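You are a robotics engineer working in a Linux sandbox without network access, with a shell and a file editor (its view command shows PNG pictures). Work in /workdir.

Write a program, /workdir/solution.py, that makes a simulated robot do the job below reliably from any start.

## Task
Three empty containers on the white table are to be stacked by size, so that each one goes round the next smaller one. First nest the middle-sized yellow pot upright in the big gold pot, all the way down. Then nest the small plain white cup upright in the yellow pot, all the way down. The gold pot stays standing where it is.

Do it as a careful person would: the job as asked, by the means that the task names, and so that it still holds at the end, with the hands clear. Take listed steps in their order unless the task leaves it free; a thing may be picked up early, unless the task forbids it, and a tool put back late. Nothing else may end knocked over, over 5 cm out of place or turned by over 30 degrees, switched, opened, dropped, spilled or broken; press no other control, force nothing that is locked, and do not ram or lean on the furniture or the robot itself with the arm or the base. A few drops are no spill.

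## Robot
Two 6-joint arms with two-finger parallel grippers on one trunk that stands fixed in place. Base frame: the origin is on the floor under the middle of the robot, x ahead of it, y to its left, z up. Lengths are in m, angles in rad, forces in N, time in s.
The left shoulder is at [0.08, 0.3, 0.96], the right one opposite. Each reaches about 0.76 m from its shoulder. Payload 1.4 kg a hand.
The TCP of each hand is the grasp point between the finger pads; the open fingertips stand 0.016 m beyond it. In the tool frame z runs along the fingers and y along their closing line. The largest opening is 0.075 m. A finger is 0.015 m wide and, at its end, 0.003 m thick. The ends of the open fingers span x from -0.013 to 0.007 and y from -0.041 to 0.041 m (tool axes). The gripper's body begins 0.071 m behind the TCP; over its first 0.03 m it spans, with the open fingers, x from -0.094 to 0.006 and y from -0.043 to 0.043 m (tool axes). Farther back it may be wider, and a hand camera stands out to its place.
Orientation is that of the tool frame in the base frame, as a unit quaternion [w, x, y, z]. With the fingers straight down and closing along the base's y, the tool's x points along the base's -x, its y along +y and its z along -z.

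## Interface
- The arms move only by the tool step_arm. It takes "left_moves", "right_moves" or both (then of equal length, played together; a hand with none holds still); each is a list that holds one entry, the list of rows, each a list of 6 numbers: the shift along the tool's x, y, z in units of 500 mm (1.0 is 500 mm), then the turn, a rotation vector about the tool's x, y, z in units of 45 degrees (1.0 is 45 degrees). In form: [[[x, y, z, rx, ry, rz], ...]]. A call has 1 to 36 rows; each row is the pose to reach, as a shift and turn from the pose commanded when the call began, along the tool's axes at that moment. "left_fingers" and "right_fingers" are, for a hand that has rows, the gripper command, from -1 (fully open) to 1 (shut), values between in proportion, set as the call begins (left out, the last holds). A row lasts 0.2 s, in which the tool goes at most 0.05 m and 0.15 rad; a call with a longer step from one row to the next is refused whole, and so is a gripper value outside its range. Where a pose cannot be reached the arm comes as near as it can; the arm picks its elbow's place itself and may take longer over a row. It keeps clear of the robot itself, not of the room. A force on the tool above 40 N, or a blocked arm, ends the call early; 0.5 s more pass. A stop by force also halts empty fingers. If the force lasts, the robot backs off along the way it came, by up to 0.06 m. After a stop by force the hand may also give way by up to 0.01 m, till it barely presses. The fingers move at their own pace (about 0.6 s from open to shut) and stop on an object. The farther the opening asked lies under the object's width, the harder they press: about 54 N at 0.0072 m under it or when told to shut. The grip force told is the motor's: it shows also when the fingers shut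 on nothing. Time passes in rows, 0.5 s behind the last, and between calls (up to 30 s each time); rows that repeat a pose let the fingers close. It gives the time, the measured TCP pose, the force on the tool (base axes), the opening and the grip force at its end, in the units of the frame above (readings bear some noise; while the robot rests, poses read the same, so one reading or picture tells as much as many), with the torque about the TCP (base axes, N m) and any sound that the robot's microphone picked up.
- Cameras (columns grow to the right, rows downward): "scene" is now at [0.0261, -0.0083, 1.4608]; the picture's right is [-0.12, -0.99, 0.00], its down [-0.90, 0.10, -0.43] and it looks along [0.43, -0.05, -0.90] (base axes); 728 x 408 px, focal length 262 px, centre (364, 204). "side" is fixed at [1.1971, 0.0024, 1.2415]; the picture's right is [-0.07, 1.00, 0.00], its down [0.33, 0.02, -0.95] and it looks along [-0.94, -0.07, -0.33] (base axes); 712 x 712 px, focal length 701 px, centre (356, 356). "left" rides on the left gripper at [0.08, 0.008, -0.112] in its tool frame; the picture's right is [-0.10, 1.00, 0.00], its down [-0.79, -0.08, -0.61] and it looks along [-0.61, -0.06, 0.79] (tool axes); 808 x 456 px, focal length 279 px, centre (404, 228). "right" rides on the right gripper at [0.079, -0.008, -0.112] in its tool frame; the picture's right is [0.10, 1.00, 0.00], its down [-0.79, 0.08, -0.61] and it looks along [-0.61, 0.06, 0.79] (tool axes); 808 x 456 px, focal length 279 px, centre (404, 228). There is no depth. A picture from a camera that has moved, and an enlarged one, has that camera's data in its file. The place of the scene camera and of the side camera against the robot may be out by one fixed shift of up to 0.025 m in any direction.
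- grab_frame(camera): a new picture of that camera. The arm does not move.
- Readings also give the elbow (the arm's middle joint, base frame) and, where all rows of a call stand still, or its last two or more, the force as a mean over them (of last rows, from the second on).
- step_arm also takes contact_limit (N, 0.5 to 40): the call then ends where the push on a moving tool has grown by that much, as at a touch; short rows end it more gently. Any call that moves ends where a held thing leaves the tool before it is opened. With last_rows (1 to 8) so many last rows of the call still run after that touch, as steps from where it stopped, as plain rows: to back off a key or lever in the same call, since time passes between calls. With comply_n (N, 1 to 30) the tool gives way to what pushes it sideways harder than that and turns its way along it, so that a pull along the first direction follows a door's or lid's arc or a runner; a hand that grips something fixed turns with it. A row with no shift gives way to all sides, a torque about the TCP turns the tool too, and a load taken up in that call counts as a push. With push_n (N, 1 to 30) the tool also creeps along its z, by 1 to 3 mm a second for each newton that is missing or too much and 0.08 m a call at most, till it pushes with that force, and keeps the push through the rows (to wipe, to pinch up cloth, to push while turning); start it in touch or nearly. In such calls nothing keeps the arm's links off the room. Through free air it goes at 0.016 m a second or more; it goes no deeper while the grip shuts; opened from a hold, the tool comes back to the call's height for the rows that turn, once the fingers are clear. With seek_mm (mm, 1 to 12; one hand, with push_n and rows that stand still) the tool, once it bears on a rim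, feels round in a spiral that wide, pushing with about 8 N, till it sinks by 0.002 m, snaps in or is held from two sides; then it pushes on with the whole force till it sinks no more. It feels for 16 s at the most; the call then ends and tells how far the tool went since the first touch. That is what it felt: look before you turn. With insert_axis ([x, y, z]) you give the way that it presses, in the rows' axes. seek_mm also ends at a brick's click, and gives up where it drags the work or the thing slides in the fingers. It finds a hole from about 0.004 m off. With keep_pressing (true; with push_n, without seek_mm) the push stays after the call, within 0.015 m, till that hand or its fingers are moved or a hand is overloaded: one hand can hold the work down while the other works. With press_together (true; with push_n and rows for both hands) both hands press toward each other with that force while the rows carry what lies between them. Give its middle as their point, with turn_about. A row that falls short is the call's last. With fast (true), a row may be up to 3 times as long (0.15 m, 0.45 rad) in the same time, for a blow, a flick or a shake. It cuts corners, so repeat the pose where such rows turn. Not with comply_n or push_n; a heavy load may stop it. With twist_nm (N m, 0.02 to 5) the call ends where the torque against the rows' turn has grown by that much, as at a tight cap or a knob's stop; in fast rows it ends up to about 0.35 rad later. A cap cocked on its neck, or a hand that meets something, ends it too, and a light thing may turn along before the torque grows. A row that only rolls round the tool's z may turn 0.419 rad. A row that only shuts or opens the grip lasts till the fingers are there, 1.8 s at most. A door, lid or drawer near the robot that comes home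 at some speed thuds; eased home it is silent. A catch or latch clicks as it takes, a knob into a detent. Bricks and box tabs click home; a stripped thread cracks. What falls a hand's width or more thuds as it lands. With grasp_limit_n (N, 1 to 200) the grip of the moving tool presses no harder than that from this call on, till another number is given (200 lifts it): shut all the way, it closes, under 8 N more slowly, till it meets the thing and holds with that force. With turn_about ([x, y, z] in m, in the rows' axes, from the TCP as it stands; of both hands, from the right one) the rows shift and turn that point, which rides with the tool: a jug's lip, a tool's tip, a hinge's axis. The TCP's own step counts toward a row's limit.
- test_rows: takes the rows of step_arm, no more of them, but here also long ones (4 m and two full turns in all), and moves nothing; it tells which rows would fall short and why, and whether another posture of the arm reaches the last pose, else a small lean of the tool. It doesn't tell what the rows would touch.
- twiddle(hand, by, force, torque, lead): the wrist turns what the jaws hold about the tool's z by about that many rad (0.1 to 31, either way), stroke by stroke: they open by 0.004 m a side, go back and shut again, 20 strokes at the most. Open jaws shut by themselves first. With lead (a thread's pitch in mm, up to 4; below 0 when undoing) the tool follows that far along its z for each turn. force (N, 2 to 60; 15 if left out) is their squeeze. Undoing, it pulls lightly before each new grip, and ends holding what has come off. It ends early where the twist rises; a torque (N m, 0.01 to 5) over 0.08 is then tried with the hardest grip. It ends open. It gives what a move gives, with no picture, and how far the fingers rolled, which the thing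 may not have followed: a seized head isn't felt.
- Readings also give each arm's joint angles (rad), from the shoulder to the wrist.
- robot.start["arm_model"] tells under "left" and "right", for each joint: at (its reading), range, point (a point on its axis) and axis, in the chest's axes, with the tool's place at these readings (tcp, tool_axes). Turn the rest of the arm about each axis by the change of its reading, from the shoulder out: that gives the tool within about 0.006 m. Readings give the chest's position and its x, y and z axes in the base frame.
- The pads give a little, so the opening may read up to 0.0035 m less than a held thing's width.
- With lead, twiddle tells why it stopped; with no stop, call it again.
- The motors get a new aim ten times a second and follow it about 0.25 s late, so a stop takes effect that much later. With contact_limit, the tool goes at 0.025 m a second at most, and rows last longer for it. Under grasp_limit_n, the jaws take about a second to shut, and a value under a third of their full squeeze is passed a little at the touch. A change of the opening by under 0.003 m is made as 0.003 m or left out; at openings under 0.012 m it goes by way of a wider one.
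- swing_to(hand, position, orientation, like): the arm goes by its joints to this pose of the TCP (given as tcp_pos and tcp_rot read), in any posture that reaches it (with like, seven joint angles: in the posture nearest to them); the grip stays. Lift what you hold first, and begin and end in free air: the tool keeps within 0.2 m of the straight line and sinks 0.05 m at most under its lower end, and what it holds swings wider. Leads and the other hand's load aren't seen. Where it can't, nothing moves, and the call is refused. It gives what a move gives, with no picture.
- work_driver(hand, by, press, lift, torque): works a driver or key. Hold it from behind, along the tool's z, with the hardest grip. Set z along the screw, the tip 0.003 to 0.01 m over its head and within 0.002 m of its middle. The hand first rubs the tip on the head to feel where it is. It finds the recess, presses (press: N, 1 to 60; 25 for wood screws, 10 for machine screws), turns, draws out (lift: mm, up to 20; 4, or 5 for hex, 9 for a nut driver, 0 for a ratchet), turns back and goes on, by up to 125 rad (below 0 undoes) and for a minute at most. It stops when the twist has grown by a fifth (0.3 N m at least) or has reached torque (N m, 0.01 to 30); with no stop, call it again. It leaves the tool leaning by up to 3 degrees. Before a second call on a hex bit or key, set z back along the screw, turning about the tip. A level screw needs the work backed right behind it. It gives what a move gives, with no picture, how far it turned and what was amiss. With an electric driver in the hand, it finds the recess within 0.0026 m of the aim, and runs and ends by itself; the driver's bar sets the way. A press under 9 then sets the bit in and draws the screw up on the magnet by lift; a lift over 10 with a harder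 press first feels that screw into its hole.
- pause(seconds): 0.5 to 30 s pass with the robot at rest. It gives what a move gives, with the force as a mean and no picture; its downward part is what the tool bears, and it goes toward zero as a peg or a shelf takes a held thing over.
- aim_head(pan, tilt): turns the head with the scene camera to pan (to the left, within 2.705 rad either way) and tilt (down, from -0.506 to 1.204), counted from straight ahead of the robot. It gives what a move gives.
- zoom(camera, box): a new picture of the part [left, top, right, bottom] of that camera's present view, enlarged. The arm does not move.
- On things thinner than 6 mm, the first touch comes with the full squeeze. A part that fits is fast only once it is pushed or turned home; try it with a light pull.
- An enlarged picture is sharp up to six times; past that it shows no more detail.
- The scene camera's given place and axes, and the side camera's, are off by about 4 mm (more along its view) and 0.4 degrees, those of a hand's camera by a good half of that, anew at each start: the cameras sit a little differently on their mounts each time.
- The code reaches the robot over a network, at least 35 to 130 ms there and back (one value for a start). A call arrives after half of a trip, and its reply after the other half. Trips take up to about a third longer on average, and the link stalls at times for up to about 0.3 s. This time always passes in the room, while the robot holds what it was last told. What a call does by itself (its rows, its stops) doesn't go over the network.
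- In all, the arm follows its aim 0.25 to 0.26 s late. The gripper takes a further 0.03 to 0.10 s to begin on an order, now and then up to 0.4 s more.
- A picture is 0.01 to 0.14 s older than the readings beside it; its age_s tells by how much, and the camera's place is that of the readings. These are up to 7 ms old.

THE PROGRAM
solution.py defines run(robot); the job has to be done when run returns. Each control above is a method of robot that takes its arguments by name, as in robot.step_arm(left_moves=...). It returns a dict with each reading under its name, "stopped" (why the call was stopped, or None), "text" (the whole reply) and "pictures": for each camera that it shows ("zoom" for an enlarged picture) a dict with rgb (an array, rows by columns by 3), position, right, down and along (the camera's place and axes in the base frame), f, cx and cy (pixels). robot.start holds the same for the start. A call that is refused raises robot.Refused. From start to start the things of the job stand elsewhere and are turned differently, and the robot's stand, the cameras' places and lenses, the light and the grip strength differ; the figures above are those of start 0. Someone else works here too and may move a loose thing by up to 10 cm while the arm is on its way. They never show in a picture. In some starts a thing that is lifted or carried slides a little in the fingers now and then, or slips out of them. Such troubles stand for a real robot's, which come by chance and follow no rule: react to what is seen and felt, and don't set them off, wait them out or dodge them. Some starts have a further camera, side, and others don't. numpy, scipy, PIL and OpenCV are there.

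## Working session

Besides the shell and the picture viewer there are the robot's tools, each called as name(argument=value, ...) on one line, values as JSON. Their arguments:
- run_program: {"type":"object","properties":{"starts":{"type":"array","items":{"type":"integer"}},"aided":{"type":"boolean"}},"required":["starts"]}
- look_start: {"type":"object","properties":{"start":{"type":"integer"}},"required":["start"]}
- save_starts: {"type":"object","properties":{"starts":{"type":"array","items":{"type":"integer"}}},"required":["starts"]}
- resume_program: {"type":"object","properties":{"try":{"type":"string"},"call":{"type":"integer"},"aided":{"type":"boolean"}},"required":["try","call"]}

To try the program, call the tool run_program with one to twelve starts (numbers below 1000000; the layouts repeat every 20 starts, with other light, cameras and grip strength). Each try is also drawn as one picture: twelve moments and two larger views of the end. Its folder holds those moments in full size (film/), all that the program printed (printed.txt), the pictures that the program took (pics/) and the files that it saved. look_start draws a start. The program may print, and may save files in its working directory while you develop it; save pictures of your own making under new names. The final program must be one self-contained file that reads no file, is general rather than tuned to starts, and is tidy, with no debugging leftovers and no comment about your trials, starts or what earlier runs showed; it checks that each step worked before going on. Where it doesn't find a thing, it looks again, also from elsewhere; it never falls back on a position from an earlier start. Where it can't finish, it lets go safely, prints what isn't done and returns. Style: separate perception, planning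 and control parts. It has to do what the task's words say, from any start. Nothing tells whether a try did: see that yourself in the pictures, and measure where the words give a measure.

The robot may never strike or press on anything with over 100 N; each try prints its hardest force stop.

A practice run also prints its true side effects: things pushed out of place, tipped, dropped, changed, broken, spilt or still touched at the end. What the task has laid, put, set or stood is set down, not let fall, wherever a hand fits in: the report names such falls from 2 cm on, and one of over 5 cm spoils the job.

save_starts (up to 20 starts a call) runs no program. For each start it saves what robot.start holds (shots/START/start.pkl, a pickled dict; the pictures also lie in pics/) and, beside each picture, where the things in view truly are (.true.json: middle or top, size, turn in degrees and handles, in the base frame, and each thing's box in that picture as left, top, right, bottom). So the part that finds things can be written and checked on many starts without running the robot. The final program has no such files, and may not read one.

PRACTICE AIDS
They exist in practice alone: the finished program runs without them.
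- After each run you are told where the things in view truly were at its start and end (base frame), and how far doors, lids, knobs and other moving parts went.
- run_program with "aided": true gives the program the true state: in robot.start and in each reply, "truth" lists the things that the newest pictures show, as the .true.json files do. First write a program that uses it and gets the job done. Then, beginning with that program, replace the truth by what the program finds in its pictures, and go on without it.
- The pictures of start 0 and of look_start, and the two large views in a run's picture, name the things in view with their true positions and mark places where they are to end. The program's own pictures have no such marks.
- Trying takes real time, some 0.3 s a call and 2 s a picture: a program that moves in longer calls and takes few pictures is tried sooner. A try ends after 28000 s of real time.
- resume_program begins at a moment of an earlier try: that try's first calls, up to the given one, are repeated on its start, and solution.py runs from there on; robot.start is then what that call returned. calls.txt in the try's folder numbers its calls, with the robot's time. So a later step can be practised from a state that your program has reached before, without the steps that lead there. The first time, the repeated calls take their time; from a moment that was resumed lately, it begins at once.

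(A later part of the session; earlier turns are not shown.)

View /workdir/runs/021_start102/film.png

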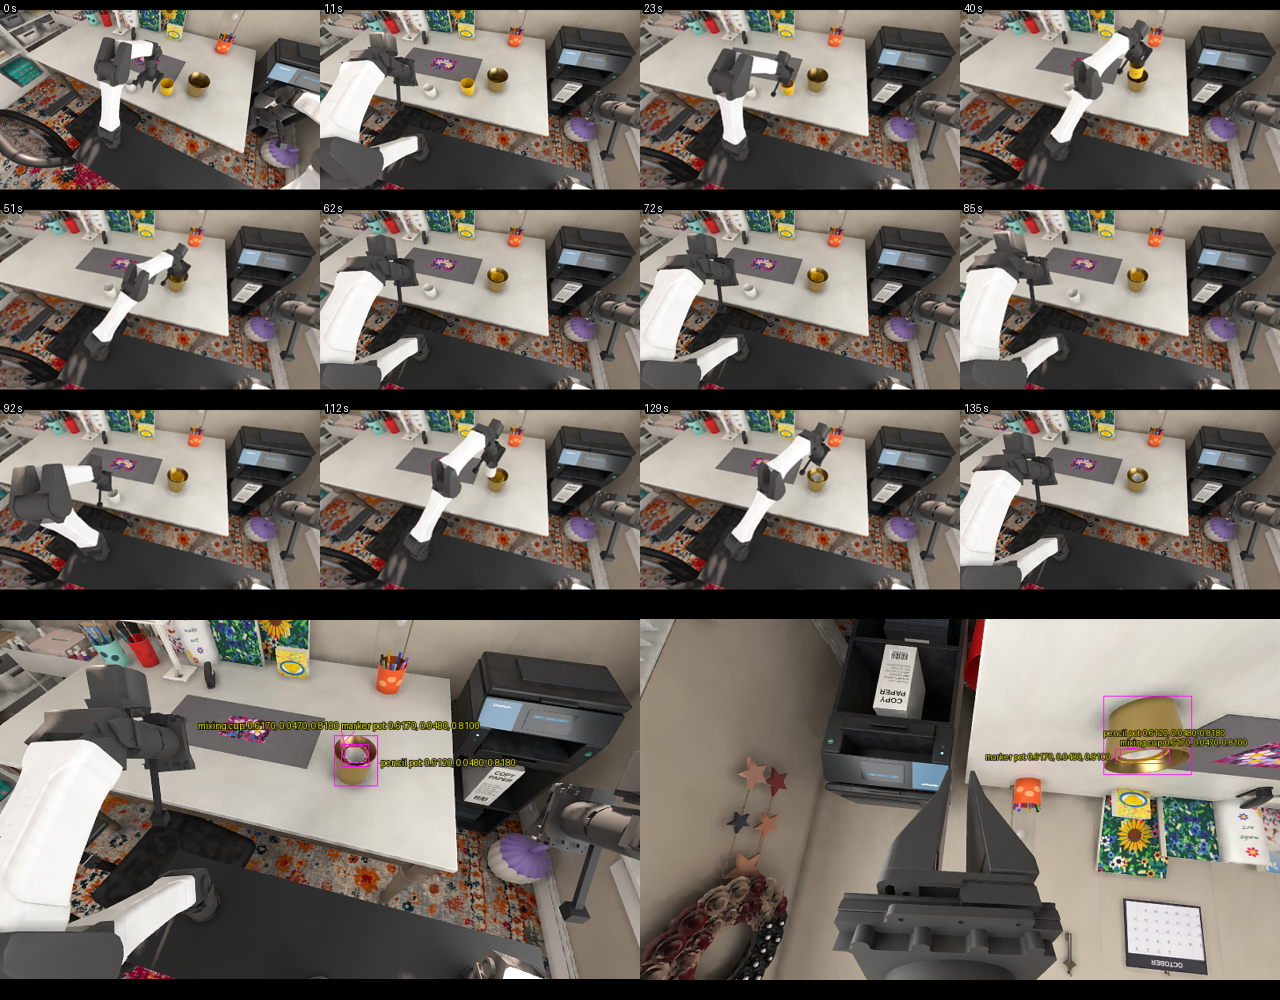

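View /workdir/runs/021_start106/film.png

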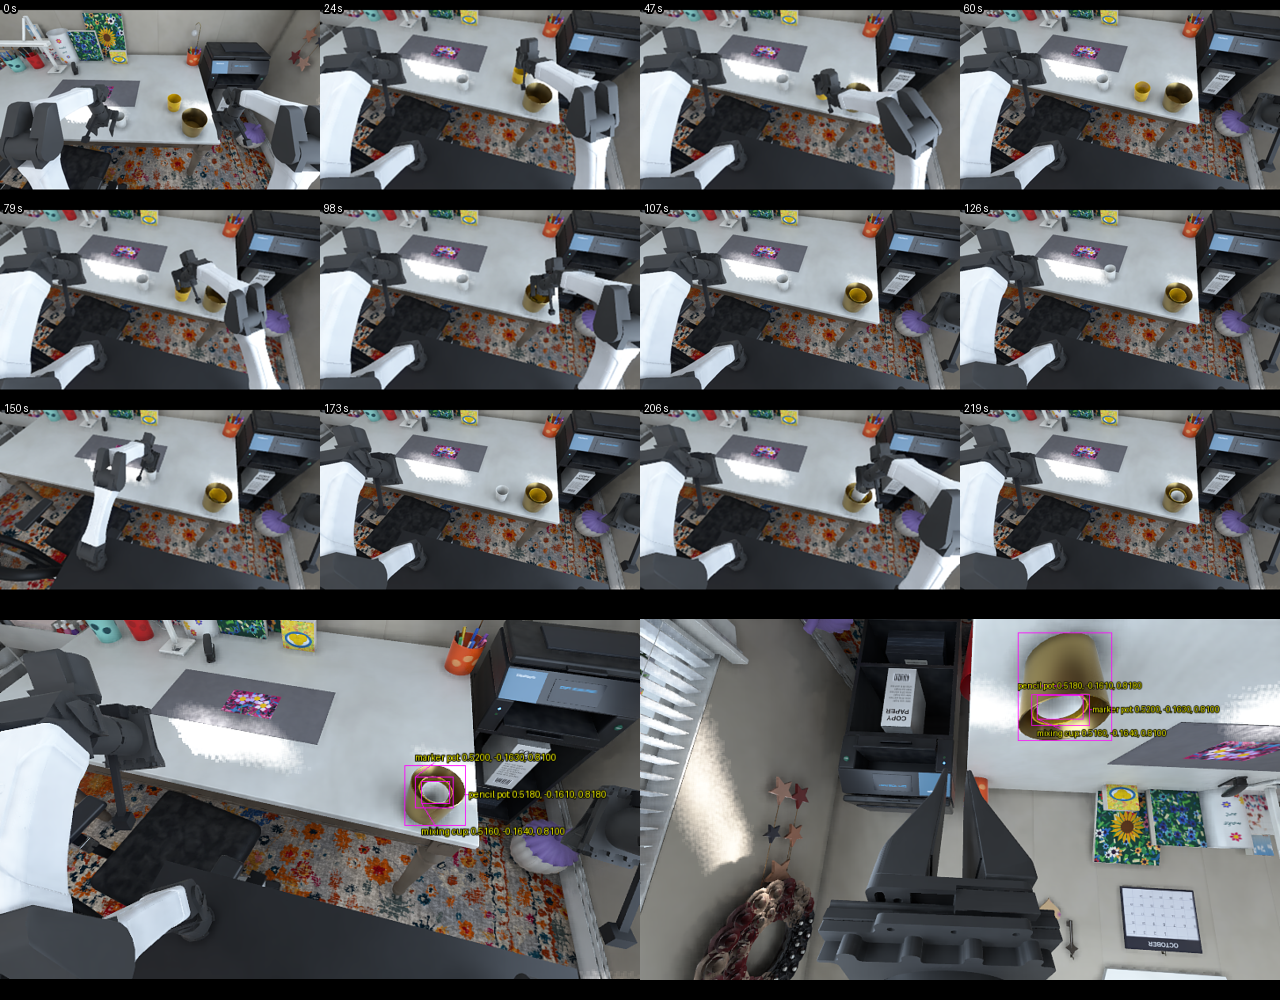

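View /workdir/runs/021_start109/film.png

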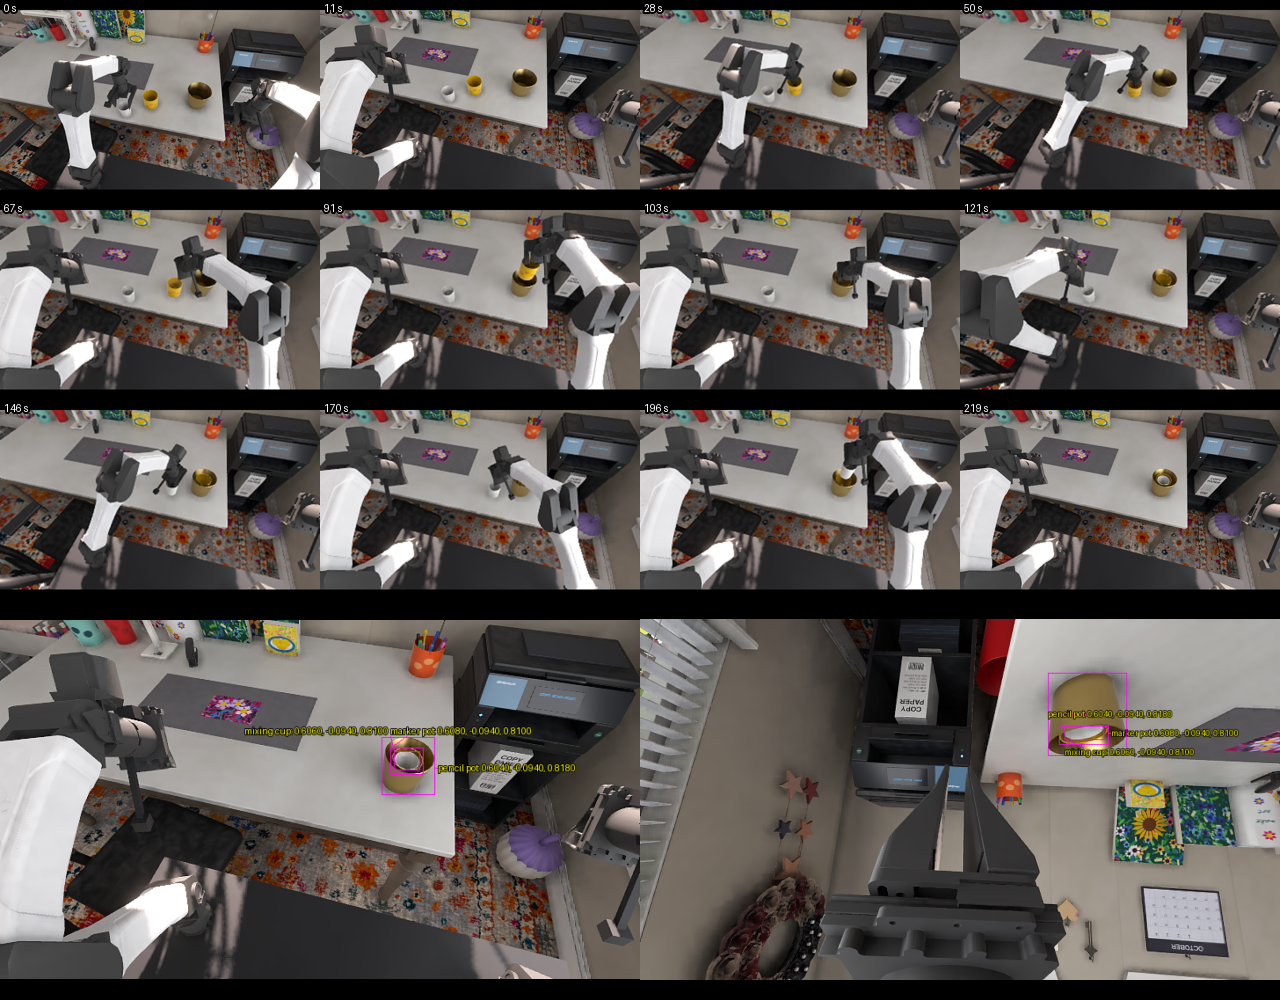

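```bash
cd /workdir; sed -n 410,700p solution.py
```

```text
def find_standing(overview, close_up, shape, table, doubt):
    """The likeliest place of a container on the table, and the close-up that shows it."""
    xs, ys = np.meshgrid(np.arange(0.1, 0.9, 0.008), np.arange(-0.7, 0.8, 0.008))
    rims = np.column_stack([xs.ravel(), ys.ravel(), np.full(xs.size, table + shape.height)])
    best, best_view = None, None
    for guess in candidates(overview, shape, rims, 4):
        view = close_up(guess.middle)
        seen = locate(view, guess, doubt)
        if abs(seen.foot[2] - table) < 0.05 and seen.match >= (best.match if best else PLAUSIBLE):
            best, best_view = replace(seen, axis=UP), view
        if best and best.match >= CERTAIN:
            break
    return best, best_view


def contents(view, gold):
    """The containers that stand in the gold pot."""
    view, doubt = view.past(gold), Doubt(0.012, 0.004, 0.02)
    cup = locate(view, standing(WHITE, gold.seat + YELLOW.floor * UP), doubt)
    around = view.without(cup.mouth(0.001)) if cup.match >= FAINT else view
    pot = locate(around, standing(YELLOW, gold.seat), doubt)
    if cup.match >= FAINT and pot.match >= PLAUSIBLE:
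        cup = locate(view.past(pot), standing(WHITE, pot.seat), doubt, 0.4)
    return [seen for seen in (pot, cup) if seen.match >= PLAUSIBLE]


def find_load(view, expected):
    """Where a held container is, or None; it may have slid and turned on the fingers."""
    near = locate(view, expected, Doubt(0.004, 0.004, 0.05))
    far = locate(view, expected, Doubt(0.008, 0.01, 0.15))
    seen = far if far.match > near.match + 0.05 else near
    return seen if seen.match >= SURE else None


# ---------------------------------------------------------------------------
# Planning
# ---------------------------------------------------------------------------

class Chain:
    """The kinematics of one arm, in the base frame.  A pose is (position, rotation)."""

    def __init__(self, start, side):
        model = start["arm_model"][side]
        chest, origin = np.array(start["chest axes"]).T, np.array(start["chest position"])
        self.live = np.linalg.norm(model["axis"], axis=1) > 0.5
        self.rest = np.array(model["at"])[self.live]
        self.limits = np.array(model["range"])[self.live].T + [[0.02], [-0.02]]
        self.points = np.array(model["point"])[self.live] @ chest.T + origin
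        self.axes = unit(np.array(model["axis"])[self.live] @ chest.T)
        self.tcp = chest @ model["tcp"] + origin
        self.tool = Rotation.from_matrix(chest @ np.array(model["tool_axes"]).T).as_matrix()
        self.base, shoulder, elbow, forearm, yaw, roll = self.points
        wrist = roll + self.axes[5] * ((yaw - roll) @ self.axes[5])
        self.wrist = self.tool.T @ (wrist - self.tcp)
        self.wrist_link = np.linalg.norm(np.cross(self.axes[4], wrist - forearm))
        self.shoulder = apart(shoulder, self.base), shoulder[2]
        self.length = np.linalg.norm(elbow - shoulder) + np.linalg.norm(forearm - elbow)

    def frames(self, joints):
        """The tool's pose, and a point and the axis of each joint."""
        rotation, shift, points, axes = np.eye(3), np.zeros(3), [], []
        for point, axis, step in zip(self.points, self.axes,
                                     turn(self.axes * (joints - self.rest)[:, None])):
            points.append(rotation @ point + shift)
            axes.append(rotation @ axis)
            shift = shift + rotation @ (point - step @ point)
            rotation = rotation @ step
        return (rotation @ self.tcp + shift, rotation @ self.tool), np.array(points), np.array(axes)

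    def forward(self, joints):
        return self.frames(joints)[0]

    def inverse(self, pose, joints):
        """Joint angles for the pose, near the given ones, and the error that remains."""
        for _ in range(40):
            (position, rotation), points, axes = self.frames(joints)
            error = np.r_[pose[0] - position, 0.2 * turn_of(pose[1] @ rotation.T)]
            if np.linalg.norm(error) < 5e-5:
                break
            jacobian = np.vstack([np.cross(axes, position - points).T, 0.2 * axes.T])
            step = jacobian.T @ np.linalg.solve(jacobian @ jacobian.T + 2e-5 * np.eye(6), error)
            joints = np.clip(joints + step / max(1.0, np.abs(step).max() / 0.2), *self.limits)
        return joints, float(np.linalg.norm(error))

    def bearing(self, point):
        return float(np.arctan2(point[1] - self.base[1], point[0] - self.base[0]))

    def slack(self, pose):
        """How far the arm is from being stretched straight; below zero out of reach."""
        wrist = pose[0] + pose[1] @ self.wrist
        outward = unit(level(wrist - self.base))
        along = unit(np.array([pose[1][:, 2] @ outward, pose[1][2, 2]]))
        forearm = np.array([apart(wrist, self.base), wrist[2]]) - self.wrist_link * along
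        return self.length - float(np.linalg.norm(forearm - self.shoulder))

    def reaches(self, pose):
        joints = self.rest.copy()
        joints[0] += (self.bearing(pose[0]) - self.bearing(self.tcp)) * self.axes[0][2]
        return self.inverse(pose, joints)[1] < 1e-3


def box(xs, ys, zs):
    return np.array(list(product(xs, ys, zs)))


def gripper_parts(gap):
    """Corners of the two fingers and of their rail, in the tool frame."""
    finger = np.vstack([box((-0.013, 0.009), (-0.002, 0.006), (0.019,)),
                        box((-0.094, 0.008), (-0.002, 0.032), (-0.062,))]) + [0.0, gap / 2, 0.0]
    return [finger, finger * [1, -1, 1], box((-0.094, 0.006), (-0.055, 0.055), (-0.062, -0.1))]


WRIST_PARTS = [box((-0.08, -0.008), (-0.036, 0.036), (-0.1, -0.2)),
               box((0.07, 0.1), (-0.02, 0.02), (-0.105, -0.135)),
               box((0.0, 0.07), (-0.015, 0.015), (-0.105, -0.135))]
HAND_POINTS = np.vstack([(part[:, None] + part).reshape(-1, 3) / 2
                         for part in gripper_parts(0.065) + WRIST_PARTS])
PLATFORM_CORNER = np.array([0.17, 0.43, 0.89])     # of the robot's own platform
BASE_RADIUS = 0.06

# The farther the tool is tilted from straight down, the farther the arm reaches,
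# but the sooner a rim slides off spread fingers.
EASY_TILT = np.radians(28.0)
FIRM_TILT = {YELLOW: np.radians(41.0), WHITE: np.radians(31.0)}
SPREAD_TILTS = np.radians([2.0, 12.0, 20.0, 28.0, 31.0, 33.0, 35.0, 38.0, 42.0, 45.0, 48.0])
PINCH_TILTS = np.radians([42.0, 48.0, 54.0, 60.0, 65.0, 70.0])
HEADINGS = (0.0, 0.2, -0.2, 0.4, -0.4, 0.6, -0.6, 0.9, -0.9, 1.2, -1.2)
LEAST_SLACK = 0.008
LEAST_ROOM = 0.008
DESK_HEIGHT = 0.76     # where the search begins; the gold pot then tells the height
HEADROOM = 0.03
LIFT = 0.03
HOVER_LEAN, SEAT_LEAN = np.radians([12.0, 5.0])
RELAY_COST, PINCH_COST, HIGH_CARRY_COST = 1.0, 0.8, 0.5


def direction(heading):
    return np.array([np.cos(heading), np.sin(heading), 0.0])


def attitude(heading, tilt):
    """The tool pointing down, tilted toward the heading, with a level closing line."""
    z = direction(heading) * np.sin(tilt) - UP * np.cos(tilt)
    y = np.cross(UP, direction(heading))
    return np.column_stack([np.cross(y, z), y, z])


@dataclass(frozen=True)
class Grip(Vessel):
    """A container in the tool frame: on spread fingers, or pinched by its wall."""

    pinched: bool = False

    @property
    def tilt(self):
        return float(np.arctan2(-self.axis[0], -self.axis[2]))

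    @property
    def loose_gap(self):
        return 0.03 if self.pinched else SLIM

    @property
    def tight_gap(self):
        return 0.0 if self.pinched else OPENING


def spread_grip(shape, tilt):
    axis = attitude(0.0, tilt).T @ UP
    depth = np.interp(tilt - FIRM_TILT[shape], [-0.1, 0.2], [0.008, 0.003])
    return Grip(shape, depth * axis, axis)


def pinch_grip(shape, tilt, side):
    axis = attitude(0.0, tilt).T @ UP
    return Grip(shape, 0.007 * axis + [0.0, side * (shape.radius - 0.004), 0.0], axis, pinched=True)


def ways_to_hold(arms, shape):
    """(Cost, arm, grip) for each way of holding the container, the cheapest first."""
    grips = [(((tilt - EASY_TILT) / 0.35) ** 2 + (max(tilt - FIRM_TILT[shape], 0.0) / 0.08) ** 2,
              spread_grip(shape, tilt)) for tilt in SPREAD_TILTS]
    grips += [(PINCH_COST + ((tilt - PINCH_TILTS[0]) / 0.5) ** 2, pinch_grip(shape, tilt, side))
              for tilt in PINCH_TILTS for side in (1, -1)]
    return sorted(((cost, arm, grip) for cost, grip in grips for arm in arms), key=itemgetter(0))


def tool_pose(grip, foot, heading, lean=0.0):
    """The pose that puts the gripped container's foot there, upright but for the lean."""
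    rotation = attitude(heading, grip.tilt)
    swing = turn(-lean * rotation[:, 1])
    rotation = swing @ turn_onto(rotation @ grip.axis, UP) @ rotation
    return foot - rotation @ grip.foot, rotation


def reachable_pose(arm, grip, foot, heading):
    """The most upright such pose that the arm reaches."""
    for lean in np.linspace(0.0, 0.45, 31):
        pose = tool_pose(grip, foot, heading, lean)
        if arm.slack(pose) >= LEAST_SLACK:
            break
    return pose


def straight_way(arm, grip, start, end, start_heading, end_heading):
    """Poses that take the gripped container's foot along a straight line."""
    count = int(np.linalg.norm(end - start) / 0.04) + 1
    return [reachable_pose(arm, grip, start + share * (end - start),
                           start_heading + share * (end_heading - start_heading))
            for share in np.arange(1, count + 1) / count]


def room(arm, pose, obstacles):
    """The hand's least distance from the containers, the robot's platform and the arm's base."""
    points = pose[0] + HAND_POINTS @ pose[1].T
    least = min((np.abs(points) - PLATFORM_CORNER).max(1).min(),
                np.linalg.norm((points - arm.chain.base)[:, :2], axis=1).min() - BASE_RADIUS)
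    for other in obstacles:
        beside = np.linalg.norm((points - other.rim)[:, :2], axis=1) - other.shape.radius
        least = min(least, np.maximum(beside, points[:, 2] - other.rim[2]).min())
    return least


def shortfall(value, plenty):
    return (1.5 * max(1.0 - value / plenty, 0.0)) ** 2


def stance(arm, grip, foot, obstacles, lift=LIFT, lean=0.0):
    """(Cost, heading) of the best way to have the container there, and `lift` above it."""
    options = []
    for offset in HEADINGS:
        heading = arm.chain.bearing(foot) + offset
        upright, leaning = tool_pose(grip, foot, heading), tool_pose(grip, foot, heading, lean)
        above = tool_pose(grip, foot + lift * UP, heading, lean + HOVER_LEAN)
        slack = min(arm.slack(leaning), arm.slack(above))
        if slack < -0.02 and offset == 0.0:
            break
        free = room(arm, upright, obstacles) if slack >= LEAST_SLACK else 0.0
        if free >= LEAST_ROOM:
            cost = offset ** 2 + shortfall(arm.slack(upright), 0.03) + shortfall(free, 0.035)
            options.append((cost, heading, leaning))
    for cost, heading, pose in sorted(options, key=itemgetter(0)):
        if arm.reaches(pose):
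            return cost, heading
    return np.inf, None


@dataclass(frozen=True)
class Scene:
    """The containers as they stand on the table now, and as they stood at first."""

    vessels: dict
    originals: list

    @property
    def table(self):
        return self.vessels[GOLD].foot[2] if GOLD in self.vessels else DESK_HEIGHT

    @property
    def clear_height(self):
        return self.table + GOLD.height + HEADROOM

    def others(self, *shapes):
        return [vessel for shape, vessel in self.vessels.items() if shape not in shapes]

    def without(self, shape):
        return replace(self, vessels={vessel.shape: vessel for vessel in self.others(shape)})

    def is_nested(self, shape):
        inner, outer = self.vessels.get(shape), self.vessels.get(OUTER[shape])
        return bool(inner and outer and inner.lean < 0.12
                    and apart(inner.rim, outer.rim) < outer.shape.radius - shape.radius + 0.004
                    and abs(inner.foot[2] - outer.seat[2]) < 0.012)

    def undone(self):
        """The containers that are still to be nested, in their order."""
        return [shape for shape in OUTER if not self.is_nested(shape)]

    def leeway(self, shape, place):
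        """How far a container at this place would be from the others."""
        return min(apart(place, other.rim) - shape.radius - other.shape.radius
                   for other in self.others(shape))

    def free_spots(self, shape):
        """Spots clear of the others, within the part of the table that the feet first spanned."""
        feet = np.array([level(first.foot) for first in self.originals])
        radii = np.array([[first.shape.foot_radius] for first in self.originals])
        corners = feet - (radii - shape.foot_radius) * unit(feet)
        spots = [np.dot(shares, corners) / 7 + self.table * UP
                 for shares in product(range(8), repeat=len(corners)) if sum(shares) == 7]
        return [spot for spot in spots if self.leeway(shape, spot) > 0.03]
```

```bash
cd /workdir; sed -n 700,990p solution.py
```

```text
        return [spot for spot in spots if self.leeway(shape, spot) > 0.03]


@dataclass(frozen=True)
class Leg:
    """One carry by one arm at a height: into the next container if `nests`, else to the table."""

    arm: object
    grip: Grip
    from_heading: float
    to_heading: float
    height: float
    foot: np.ndarray
    nests: bool
    cost: float


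def passes_low(leg, scene, origin):
    """Whether the carry can stay just over the table without meeting anything."""
    start, end = (level(place) + (scene.table + LIFT) * UP for place in (origin, leg.foot))
    shape = leg.grip.shape
    if origin[2] > start[2] + LIFT:
        return False
    way = straight_way(leg.arm, leg.grip, start, end, leg.from_heading, leg.to_heading)
    return all(room(leg.arm, pose, scene.others(shape)) > 0.015
               and scene.leeway(shape, leg.grip.moved(*pose).rim) > 0.025 for pose in way)


def nest_stance(arm, grip, scene):
    """(Foot, cost, heading) for nesting the container, a little on the near side."""
    shape, outer = grip.shape, scene.vessels[OUTER[grip.shape]]
    play = outer.shape.foot_radius - outer.shape.wall - shape.foot_radius
    foot = outer.seat - 0.35 * play * direction(arm.chain.bearing(outer.seat))
    if grip.pinched:
        return foot, np.inf, None
    return foot, *stance(arm, grip, foot, scene.others(shape, GOLD, outer.shape),
                         scene.clear_height - foot[2], SEAT_LEAN * (2 if grip is arm.load else 1))


def best_leg(ways, scene, origin, spot, limit=np.inf):
    """The cheapest carry under the limit from the origin to a spot, or with None into the nest."""
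    best = None
    for cost, arm, grip in ways:
        if cost >= limit:
            break
        others = scene.others(grip.shape)
        foot, effort, end = (nest_stance(arm, grip, scene) if spot is None
                             else (spot, *stance(arm, grip, spot, others)))
        if cost + effort >= limit:
            continue
        taking, start = ((0.0, arm.heading) if grip is arm.load
                         else stance(arm, grip, origin, others))
        total = cost + effort + taking
        leg = Leg(arm, grip, start, end, scene.clear_height, foot, spot is None, total)
        if leg.cost < limit and not leg.nests:
            leg = (replace(leg, height=scene.table + LIFT) if passes_low(leg, scene, origin)
                   else replace(leg, cost=leg.cost + HIGH_CARRY_COST * (3 if grip.pinched else 1)))
        if leg.cost < limit:
            best, limit = leg, leg.cost
    return best


def plan_leg(ways, arms, scene, origin, direct=True):
    """The next carry toward the nest: straight there if that is easy, else by way of the table."""
    shape = ways[0][2].shape
    best = best_leg(ways, scene, origin, None) if direct else None
    least, later_ways = best.cost if best else np.inf, ways_to_hold(arms, shape)
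    for spot in scene.free_spots(shape):
        second = best_leg(later_ways, scene, spot, None, least - RELAY_COST)
        first = second and best_leg(ways, scene, origin, spot, least - RELAY_COST - second.cost)
        if first:
            best, least = first, first.cost + second.cost + RELAY_COST
    return best


def plan_set_down(arm, scene):
    """The easiest carry that puts what the arm holds on the table."""
    legs = [best_leg([(0.0, arm, arm.load)], scene, arm.held.foot, spot)
            for spot in scene.free_spots(arm.load.shape)]
    return min(filter(None, legs), key=attrgetter("cost"), default=None)


# ---------------------------------------------------------------------------
# Control
# ---------------------------------------------------------------------------

BRISK, GENTLE, CREEP = 0.035, 0.02, 0.008     # the longest step of a row
TURN_STEP = 0.11
MOST_ROWS = 36
FRICTION = np.array([3.5, 13.0, 8.0, 7.0, 4.5, 4.5]) * 1e-3     # how far each joint trails its aim
PINCH_FORCE, NO_LIMIT = 25.0, 200.0


def between(poses, marks, at):
    """The pose at a mark on the path through the poses."""
    k = min(int(np.searchsorted(marks, at, side="right")), len(poses) - 1)
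    share = (at - marks[k - 1]) / (marks[k] - marks[k - 1])
    (p0, r0), (p1, r1) = poses[k - 1], poses[k]
    return p0 + share * (p1 - p0), r0 @ turn(share * turn_of(r0.T @ r1))


class Arm:
    """One arm, driven in the frame of the head camera.

    The joint readings misplace the hand by some millimetres and degrees.  `offset`
    and `twist` make up for that and are renewed from the hand camera's pictures.
    """

    def __init__(self, rig, side):
        self.rig, self.side = rig, side
        self.chain = Chain(rig.readings, side)
        self.offset, self.twist = np.zeros(3), np.eye(3)
        self.aim, self.lead = self.joints(), np.zeros(6)
        self.load = None

    def read(self, name):
        return np.array(self.rig.readings[f"{self.side}_{name}"], float)

    def read_pose(self):
        rotation = Rotation.from_quat(np.roll(self.read("tcp_rot"), -1))
        return self.read("tcp_pos"), rotation.as_matrix()

    def joints(self):
        return self.chain.inverse(self.read_pose(), self.read("joint angles")[self.chain.live])[0]

    @property
    def gap(self):
        return float(self.read("finger_gap"))

    @property
    def pose(self):
        position, rotation = self.read_pose()
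        return position + self.offset, rotation @ self.twist

    @property
    def heading(self):
        x, y, _ = np.cross(self.pose[1][:, 1], UP)
        return float(np.arctan2(y, x))

    @property
    def held(self):
        return self.load.moved(*self.pose)

    @property
    def holding(self):
        """Whether something keeps the fingers from getting where they were sent."""
        return self.load is not None and abs(self.gap - self.load.tight_gap) > 0.0025

    def to_readings(self, pose):
        return pose[0] - self.offset, pose[1] @ self.twist.T

    def slack(self, pose):
        return self.chain.slack(self.to_readings(pose))

    def reaches(self, pose):
        return self.chain.reaches(self.to_readings(pose))

    def parts(self):
        """Convex bodies that make up the gripper."""
        position, rotation = self.pose
        return [position + part @ rotation.T for part in gripper_parts(self.gap)]

    def bulk(self):
        """Convex bodies that make up the whole arm."""
        position, rotation = self.pose
        joints = self.chain.frames(self.joints())[1] + self.offset
        ball = 0.04 * np.vstack([np.eye(3), -np.eye(3), unit(box(*[(-1.0, 1.0)] * 3))])
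        links = [np.vstack([a + ball, b + ball]) for a, b in zip(joints[1:4], joints[2:5])]
        wrist = [position + part @ rotation.T for part in WRIST_PARTS]
        return self.parts() + wrist + links

    def corrected(self, picture):
        """A picture of the hand camera, with the camera where it is now believed to be."""
        (read_at, read_as), (position, rotation) = self.read_pose(), self.pose
        change = rotation @ read_as.T
        return dict(picture, position=position + change @ (picture["position"] - read_at),
                    **{axis: change @ picture[axis] for axis in ("right", "down", "along")})

    def calibrate(self, seen, known):
        """Correct the hand's pose so that a container it has seen comes to be where it is known."""
        position, rotation = self.pose
        change = turn_onto(seen.axis, known.axis)
        self.twist = self.read_pose()[1].T @ change @ rotation
        self.offset = self.offset + known.rim - position - change @ (seen.rim - position)

    def grasped(self, seen):
        """Take note of how the held container is seen to sit on the fingers."""
        position, rotation = self.pose
        local = seen.moved(-rotation.T @ position, rotation.T)
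        self.load = replace(self.load, rim=local.rim, axis=local.axis)

    def play(self, aims, gap=None, **options):
        """Send joint aims as rows; returns why the robot stopped early, if it did."""
        for first in range(0, len(aims), MOST_ROWS):
            chunk = aims[first:first + MOST_ROWS]
            origin, axes = self.chain.forward(self.aim)
            rows = [np.r_[axes.T @ (position - origin) / 0.5,
                          turn_of(axes.T @ rotation) / (np.pi / 4)].tolist()
                    for position, rotation in map(self.chain.forward, chunk)]
            order = {f"{self.side}_moves": [rows]}
            if gap is not None:
                order[f"{self.side}_fingers"] = float(1.0 - 2.0 * gap / OPENING)
            stopped = self.rig.act("step_arm", **order, **options)
            if stopped:
                self.aim, self.lead = self.joints(), np.zeros(6)
                return stopped
            self.aim = chunk[-1]
        return None

    def go(self, way, speed=BRISK, gap=None, touching=False):
        """Pass smoothly through the poses, each joint led by as much as friction holds it back."""
        joints, lead, aims = self.aim - self.lead, self.lead, []
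        poses = [self.chain.forward(joints)] + [self.to_readings(pose) for pose in way]
        marks = np.cumsum([0.0] + [max(np.linalg.norm(b[0] - a[0]) / speed,
                                       np.linalg.norm(turn_of(a[1].T @ b[1])) / TURN_STEP, 1e-6)
                                   for a, b in zip(poses, poses[1:])])
        for u in np.linspace(0.0, 1.0, max(int(1.5 * marks[-1]) + 2, 6))[1:]:
            pose = between(poses, marks, marks[-1] * u * u * (3 - 2 * u))
            reached, error = self.chain.inverse(pose, joints)
            if error > 0.006:
                raise Trouble(f"the {self.side} arm cannot reach its way")
            joints, lead = reached, np.clip(lead + 8.0 * (reached - joints), -FRICTION, FRICTION)
            aims.append(joints + lead)
        self.lead = lead
        stopped = self.play(aims + aims[-1:], gap)
        if not touching:
            measured = self.joints()
            lag = np.clip(self.aim - measured, -FRICTION, FRICTION)
            self.lead = np.where(np.abs(self.lead) >= FRICTION, self.lead, lag)
            self.aim = measured + self.lead
        if stopped:
            raise Trouble(stopped)

    def is_at(self, pose, tolerance):
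        error = self.pose[0] - pose[0]
        return np.hypot(*error[:2]) < 1.5 * tolerance and abs(error[2]) < tolerance

    def settle(self, way, speed, tolerance, gap=None):
        """Go, then make up for what is still missing."""
        self.go(way, speed, gap)
        for _ in range(4):
            if self.is_at(way[-1], tolerance):
                break
            self.go(way[-1:], CREEP)

    def fingers(self, gap):
        """Move the fingers; they close on a wall only gently."""
        if gap > 0.0:
            self.play([self.aim] * 4, gap, grasp_limit_n=NO_LIMIT)
        else:
            self.play([self.aim] * 7, gap, grasp_limit_n=PINCH_FORCE)


class Rig:
    """The robot with its newest readings and pictures."""

    def __init__(self, robot):
        self.robot, self.readings = robot, robot.start
        self.arms = [Arm(self, side) for side in SIDES]
        self.overviews = {}

    def call(self, control, **arguments):
        try:
            return getattr(self.robot, control)(**arguments)
        except self.robot.Refused as refusal:
            raise Trouble(f"{control} was refused: {refusal}") from refusal

    def act(self, control, **arguments):
        self.readings = self.call(control, **arguments)
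        return self.readings["stopped"]

    def view_of(self, camera, picture):
        if camera in SIDES:
            arm = self.arms[SIDES.index(camera)]
            *fingers, rail = arm.parts()
            return View(arm.corrected(picture), [rail], fingers)
        return View(picture, [part for arm in self.arms for part in arm.bulk()])

    def view(self, camera):
        picture = self.call("grab_frame", camera=camera)["pictures"][camera]
        self.overviews[camera] = self.view_of(camera, picture)
        return self.overviews[camera]

    def close_up(self, camera, point, span=0.24):
        """An enlarged view round a point; the camera must stand as for its last full view."""
        overview = self.overviews[camera]
        share = span * overview.focal / max(overview.depth(point), 0.05) / overview.size[1]
        half = overview.size * np.clip(share, 1 / 6, 1.0) / 2
        middle = np.clip(overview.project(point), half, overview.size - half)
        frame = [int(x) for x in np.r_[middle - half, middle + half]]
        return self.view_of(camera, self.call("zoom", camera=camera, box=frame)["pictures"]["zoom"])
```

run_program(starts=[113,118], aided=false)

```text
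start 113: the simulator could not run this start; take another

start 118: the simulator could not run this start; take another
```

run_program(starts=[112,114,115,116,117,119,126,128,123,121,146,148], aided=false)

```text
start 112: the program ran to its end; ended at 150 s after 77 calls; force stops 0; side effects: none; picture: runs/023_start112/film.png
truly, at the start (base frame, m): marker pot middle [0.615, 0.029, 0.805], turned -118.0 degrees; pencil pot middle [0.475, -0.211, 0.818], turned 79.0 degrees; mixing cup middle [0.5, 0.239, 0.8], turned 117.0 degrees
truly, at the end (base frame, m): marker pot middle [0.478, -0.212, 0.81], turned -138.0 degrees; pencil pot middle [0.475, -0.211, 0.818], turned 79.0 degrees; mixing cup middle [0.474, -0.211, 0.81], turned 71.0 degrees
Done: the white cup stands in the yellow pot, and that in the gold pot.

start 114: the program ran to its end; ended at 151 s after 77 calls; force stops 0; side effects: none; picture: runs/023_start114/film.png
truly, at the start (base frame, m): marker pot middle [0.53, 0.067, 0.805], turned -60.0 degrees; pencil pot middle [0.578, -0.108, 0.818], turned -147.0 degrees; mixing cup middle [0.453, 0.335, 0.8], turned -176.0 degrees; desk mat middle [0.73, 0.54, 0.761], turned -90.0 degrees
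truly, at the end (base frame, m): marker pot middle [0.58, -0.108, 0.81], turned -79.0 degrees; pencil pot middle [0.578, -0.108, 0.818], turned -147.0 degrees; mixing cup middle [0.577, -0.109, 0.81], turned 145.0 degrees
Done: the white cup stands in the yellow pot, and that in the gold pot.

start 115: the program ran to its end; ended at 140 s after 88 calls; force stops 0; side effects: none; picture: runs/023_start115/film.png
truly, at the start (base frame, m): marker pot middle [0.483, 0.222, 0.805], turned 109.0 degrees; pencil pot middle [0.534, 0.026, 0.818], turned 61.0 degrees; mixing cup middle [0.524, 0.462, 0.8], turned 69.0 degrees
truly, at the end (base frame, m): marker pot middle [0.535, 0.027, 0.81], turned 89.0 degrees; pencil pot middle [0.534, 0.026, 0.818], turned 61.0 degrees; mixing cup middle [0.535, 0.026, 0.81], turned 18.0 degrees
Done: the white cup stands in the yellow pot, and that in the gold pot.

start 116: the program ran to its end; ended at 143 s after 76 calls; force stops 0; side effects: none; picture: runs/023_start116/film.png
truly, at the start (base frame, m): marker pot middle [0.45, -0.088, 0.805], turned -72.0 degrees; pencil pot middle [0.544, -0.272, 0.818], turned -129.0 degrees; mixing cup middle [0.598, 0.147, 0.8], turned -160.0 degrees; chair seat middle [0.563, 0.519, 0.552], turned to 0.0 degrees (shut 0.0, open 360.0)
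truly, at the end (base frame, m): marker pot middle [0.55, -0.276, 0.81], turned -97.0 degrees; pencil pot middle [0.544, -0.272, 0.818], turned -129.0 degrees; mixing cup middle [0.549, -0.277, 0.81], turned 155.0 degrees
truly, parts that move: chair seat turns from 0 (shut) to 360 (open) degrees: 0 at the start, 0 to 0 on the way, 0 at the end
Done: the white cup stands in the yellow pot, and that in the gold pot.

start 117: the program ran to its end; ended at 151 s after 77 calls; force stops 0; side effects: none; picture: runs/023_start117/film.png
truly, at the start (base frame, m): marker pot middle [0.61, -0.034, 0.805], turned -32.0 degrees; pencil pot middle [0.408, -0.199, 0.818], turned 151.0 degrees; mixing cup middle [0.501, 0.277, 0.8], turned 21.0 degrees; desk mat middle [0.73, 0.39, 0.761], turned -90.0 degrees
truly, at the end (base frame, m): marker pot middle [0.411, -0.201, 0.81], turned -30.0 degrees; pencil pot middle [0.408, -0.199, 0.818], turned 151.0 degrees; mixing cup middle [0.407, -0.2, 0.81], turned -29.0 degrees
Done: the white cup stands in the yellow pot, and that in the gold pot.

start 119: the program ran to its end; ended at 240 s after 126 calls; force stops 0; side effects: none; picture: runs/023_start119/film.png
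truly, at the start (base frame, m): marker pot middle [0.633, 0.171, 0.805], turned -37.0 degrees; pencil pot middle [0.57, -0.2, 0.818], turned 70.0 degrees; mixing cup middle [0.479, 0.207, 0.8], turned -100.0 degrees
truly, at the end (base frame, m): marker pot middle [0.57, -0.2, 0.81], turned -80.0 degrees; pencil pot middle [0.57, -0.2, 0.818], turned 70.0 degrees; mixing cup middle [0.566, -0.201, 0.81], turned -149.0 degrees
Setback: the yellow pot is not where it was.
Setback: the yellow pot is not where it was.
Setback: the white cup is not where it was.
Done: the white cup stands in the yellow pot, and that in the gold pot.

start 126: the program ran to its end; ended at 254 s after 124 calls; force stops 0; side effects: none; picture: runs/023_start126/film.png
truly, at the start (base frame, m): marker pot middle [0.687, -0.059, 0.805], turned -166.0 degrees; pencil pot middle [0.518, -0.161, 0.818], turned -40.0 degrees; mixing cup middle [0.54, 0.271, 0.8], turned 3.0 degrees
truly, at the end (base frame, m): marker pot middle [0.52, -0.163, 0.81], turned -167.0 degrees; pencil pot middle [0.518, -0.161, 0.818], turned -40.0 degrees; mixing cup middle [0.517, -0.163, 0.81], turned -45.0 degrees
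Setback: stopped in row 4 (left hand): the held thing left the tool; the commanded pose is now the measured one.
Done: the white cup stands in the yellow pot, and that in the gold pot.

start 128: the program ran to its end; ended at 152 s after 78 calls; force stops 0; side effects: none; picture: runs/023_start128/film.png
truly, at the start (base frame, m): marker pot middle [0.477, 0.017, 0.805], turned 90.0 degrees; pencil pot middle [0.52, -0.176, 0.818], turned -126.0 degrees; mixing cup middle [0.681, 0.103, 0.8], turned -159.0 degrees
truly, at the end (base frame, m): marker pot middle [0.52, -0.178, 0.81], turned 67.0 degrees; pencil pot middle [0.52, -0.176, 0.818], turned -126.0 degrees; mixing cup middle [0.517, -0.178, 0.81], turned 171.0 degrees
Done: the white cup stands in the yellow pot, and that in the gold pot.

start 123: the program ran to its end; ended at 170 s after 87 calls; force stops 0; side effects: none; picture: runs/023_start123/film.png
truly, at the start (base frame, m): marker pot middle [0.532, 0.122, 0.805], turned -113.0 degrees; pencil pot middle [0.596, -0.112, 0.818], turned -101.0 degrees; mixing cup middle [0.562, 0.39, 0.8], turned 36.0 degrees
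truly, at the end (base frame, m): marker pot middle [0.594, -0.112, 0.81], turned -136.0 degrees; pencil pot middle [0.596, -0.112, 0.818], turned -102.0 degrees; mixing cup middle [0.594, -0.11, 0.81], turned -29.0 degrees
Setback: the yellow pot is not where it was.
Done: the white cup stands in the yellow pot, and that in the gold pot.

start 121: the program ran to its end; ended at 173 s after 87 calls; force stops 0; side effects: none; picture: runs/023_start121/film.png
truly, at the start (base frame, m): marker pot middle [0.577, 0.032, 0.805], turned 89.0 degrees; pencil pot middle [0.669, -0.169, 0.818], turned -37.0 degrees; mixing cup middle [0.644, 0.164, 0.8], turned 76.0 degrees
truly, at the end (base frame, m): marker pot middle [0.668, -0.169, 0.81], turned 69.0 degrees; pencil pot middle [0.669, -0.169, 0.818], turned -37.0 degrees; mixing cup middle [0.667, -0.167, 0.81], turned 42.0 degrees
Setback: the white cup is not where it was.
Done: the white cup stands in the yellow pot, and that in the gold pot.

start 146: the program ran to its end; ended at 258 s after 123 calls; force stops 0; side effects: none; picture: runs/023_start146/film.png
truly, at the start (base frame, m): marker pot middle [0.687, -0.059, 0.805], turned -166.0 degrees; pencil pot middle [0.518, -0.161, 0.818], turned -40.0 degrees; mixing cup middle [0.54, 0.271, 0.8], turned 3.0 degrees
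truly, at the end (base frame, m): marker pot middle [0.521, -0.164, 0.81], turned -163.0 degrees; pencil pot middle [0.518, -0.161, 0.818], turned -40.0 degrees; mixing cup middle [0.523, -0.164, 0.81], turned -42.0 degrees
Setback: the yellow pot is not where it was.
Done: the white cup stands in the yellow pot, and that in the gold pot.

start 148: the program ran to its end; ended at 166 s after 88 calls; force stops 0; side effects: none; picture: runs/023_start148/film.png
truly, at the start (base frame, m): marker pot middle [0.477, 0.017, 0.805], turned 90.0 degrees; pencil pot middle [0.52, -0.176, 0.818], turned -126.0 degrees; mixing cup middle [0.681, 0.103, 0.8], turned -159.0 degrees
truly, at the end (base frame, m): marker pot middle [0.522, -0.176, 0.81], turned 67.0 degrees; pencil pot middle [0.52, -0.176, 0.818], turned -126.0 degrees; mixing cup middle [0.523, -0.176, 0.81], turned -162.0 degrees
Setback: the white cup is not where it was.
Done: the white cup stands in the yellow pot, and that in the gold pot.
```

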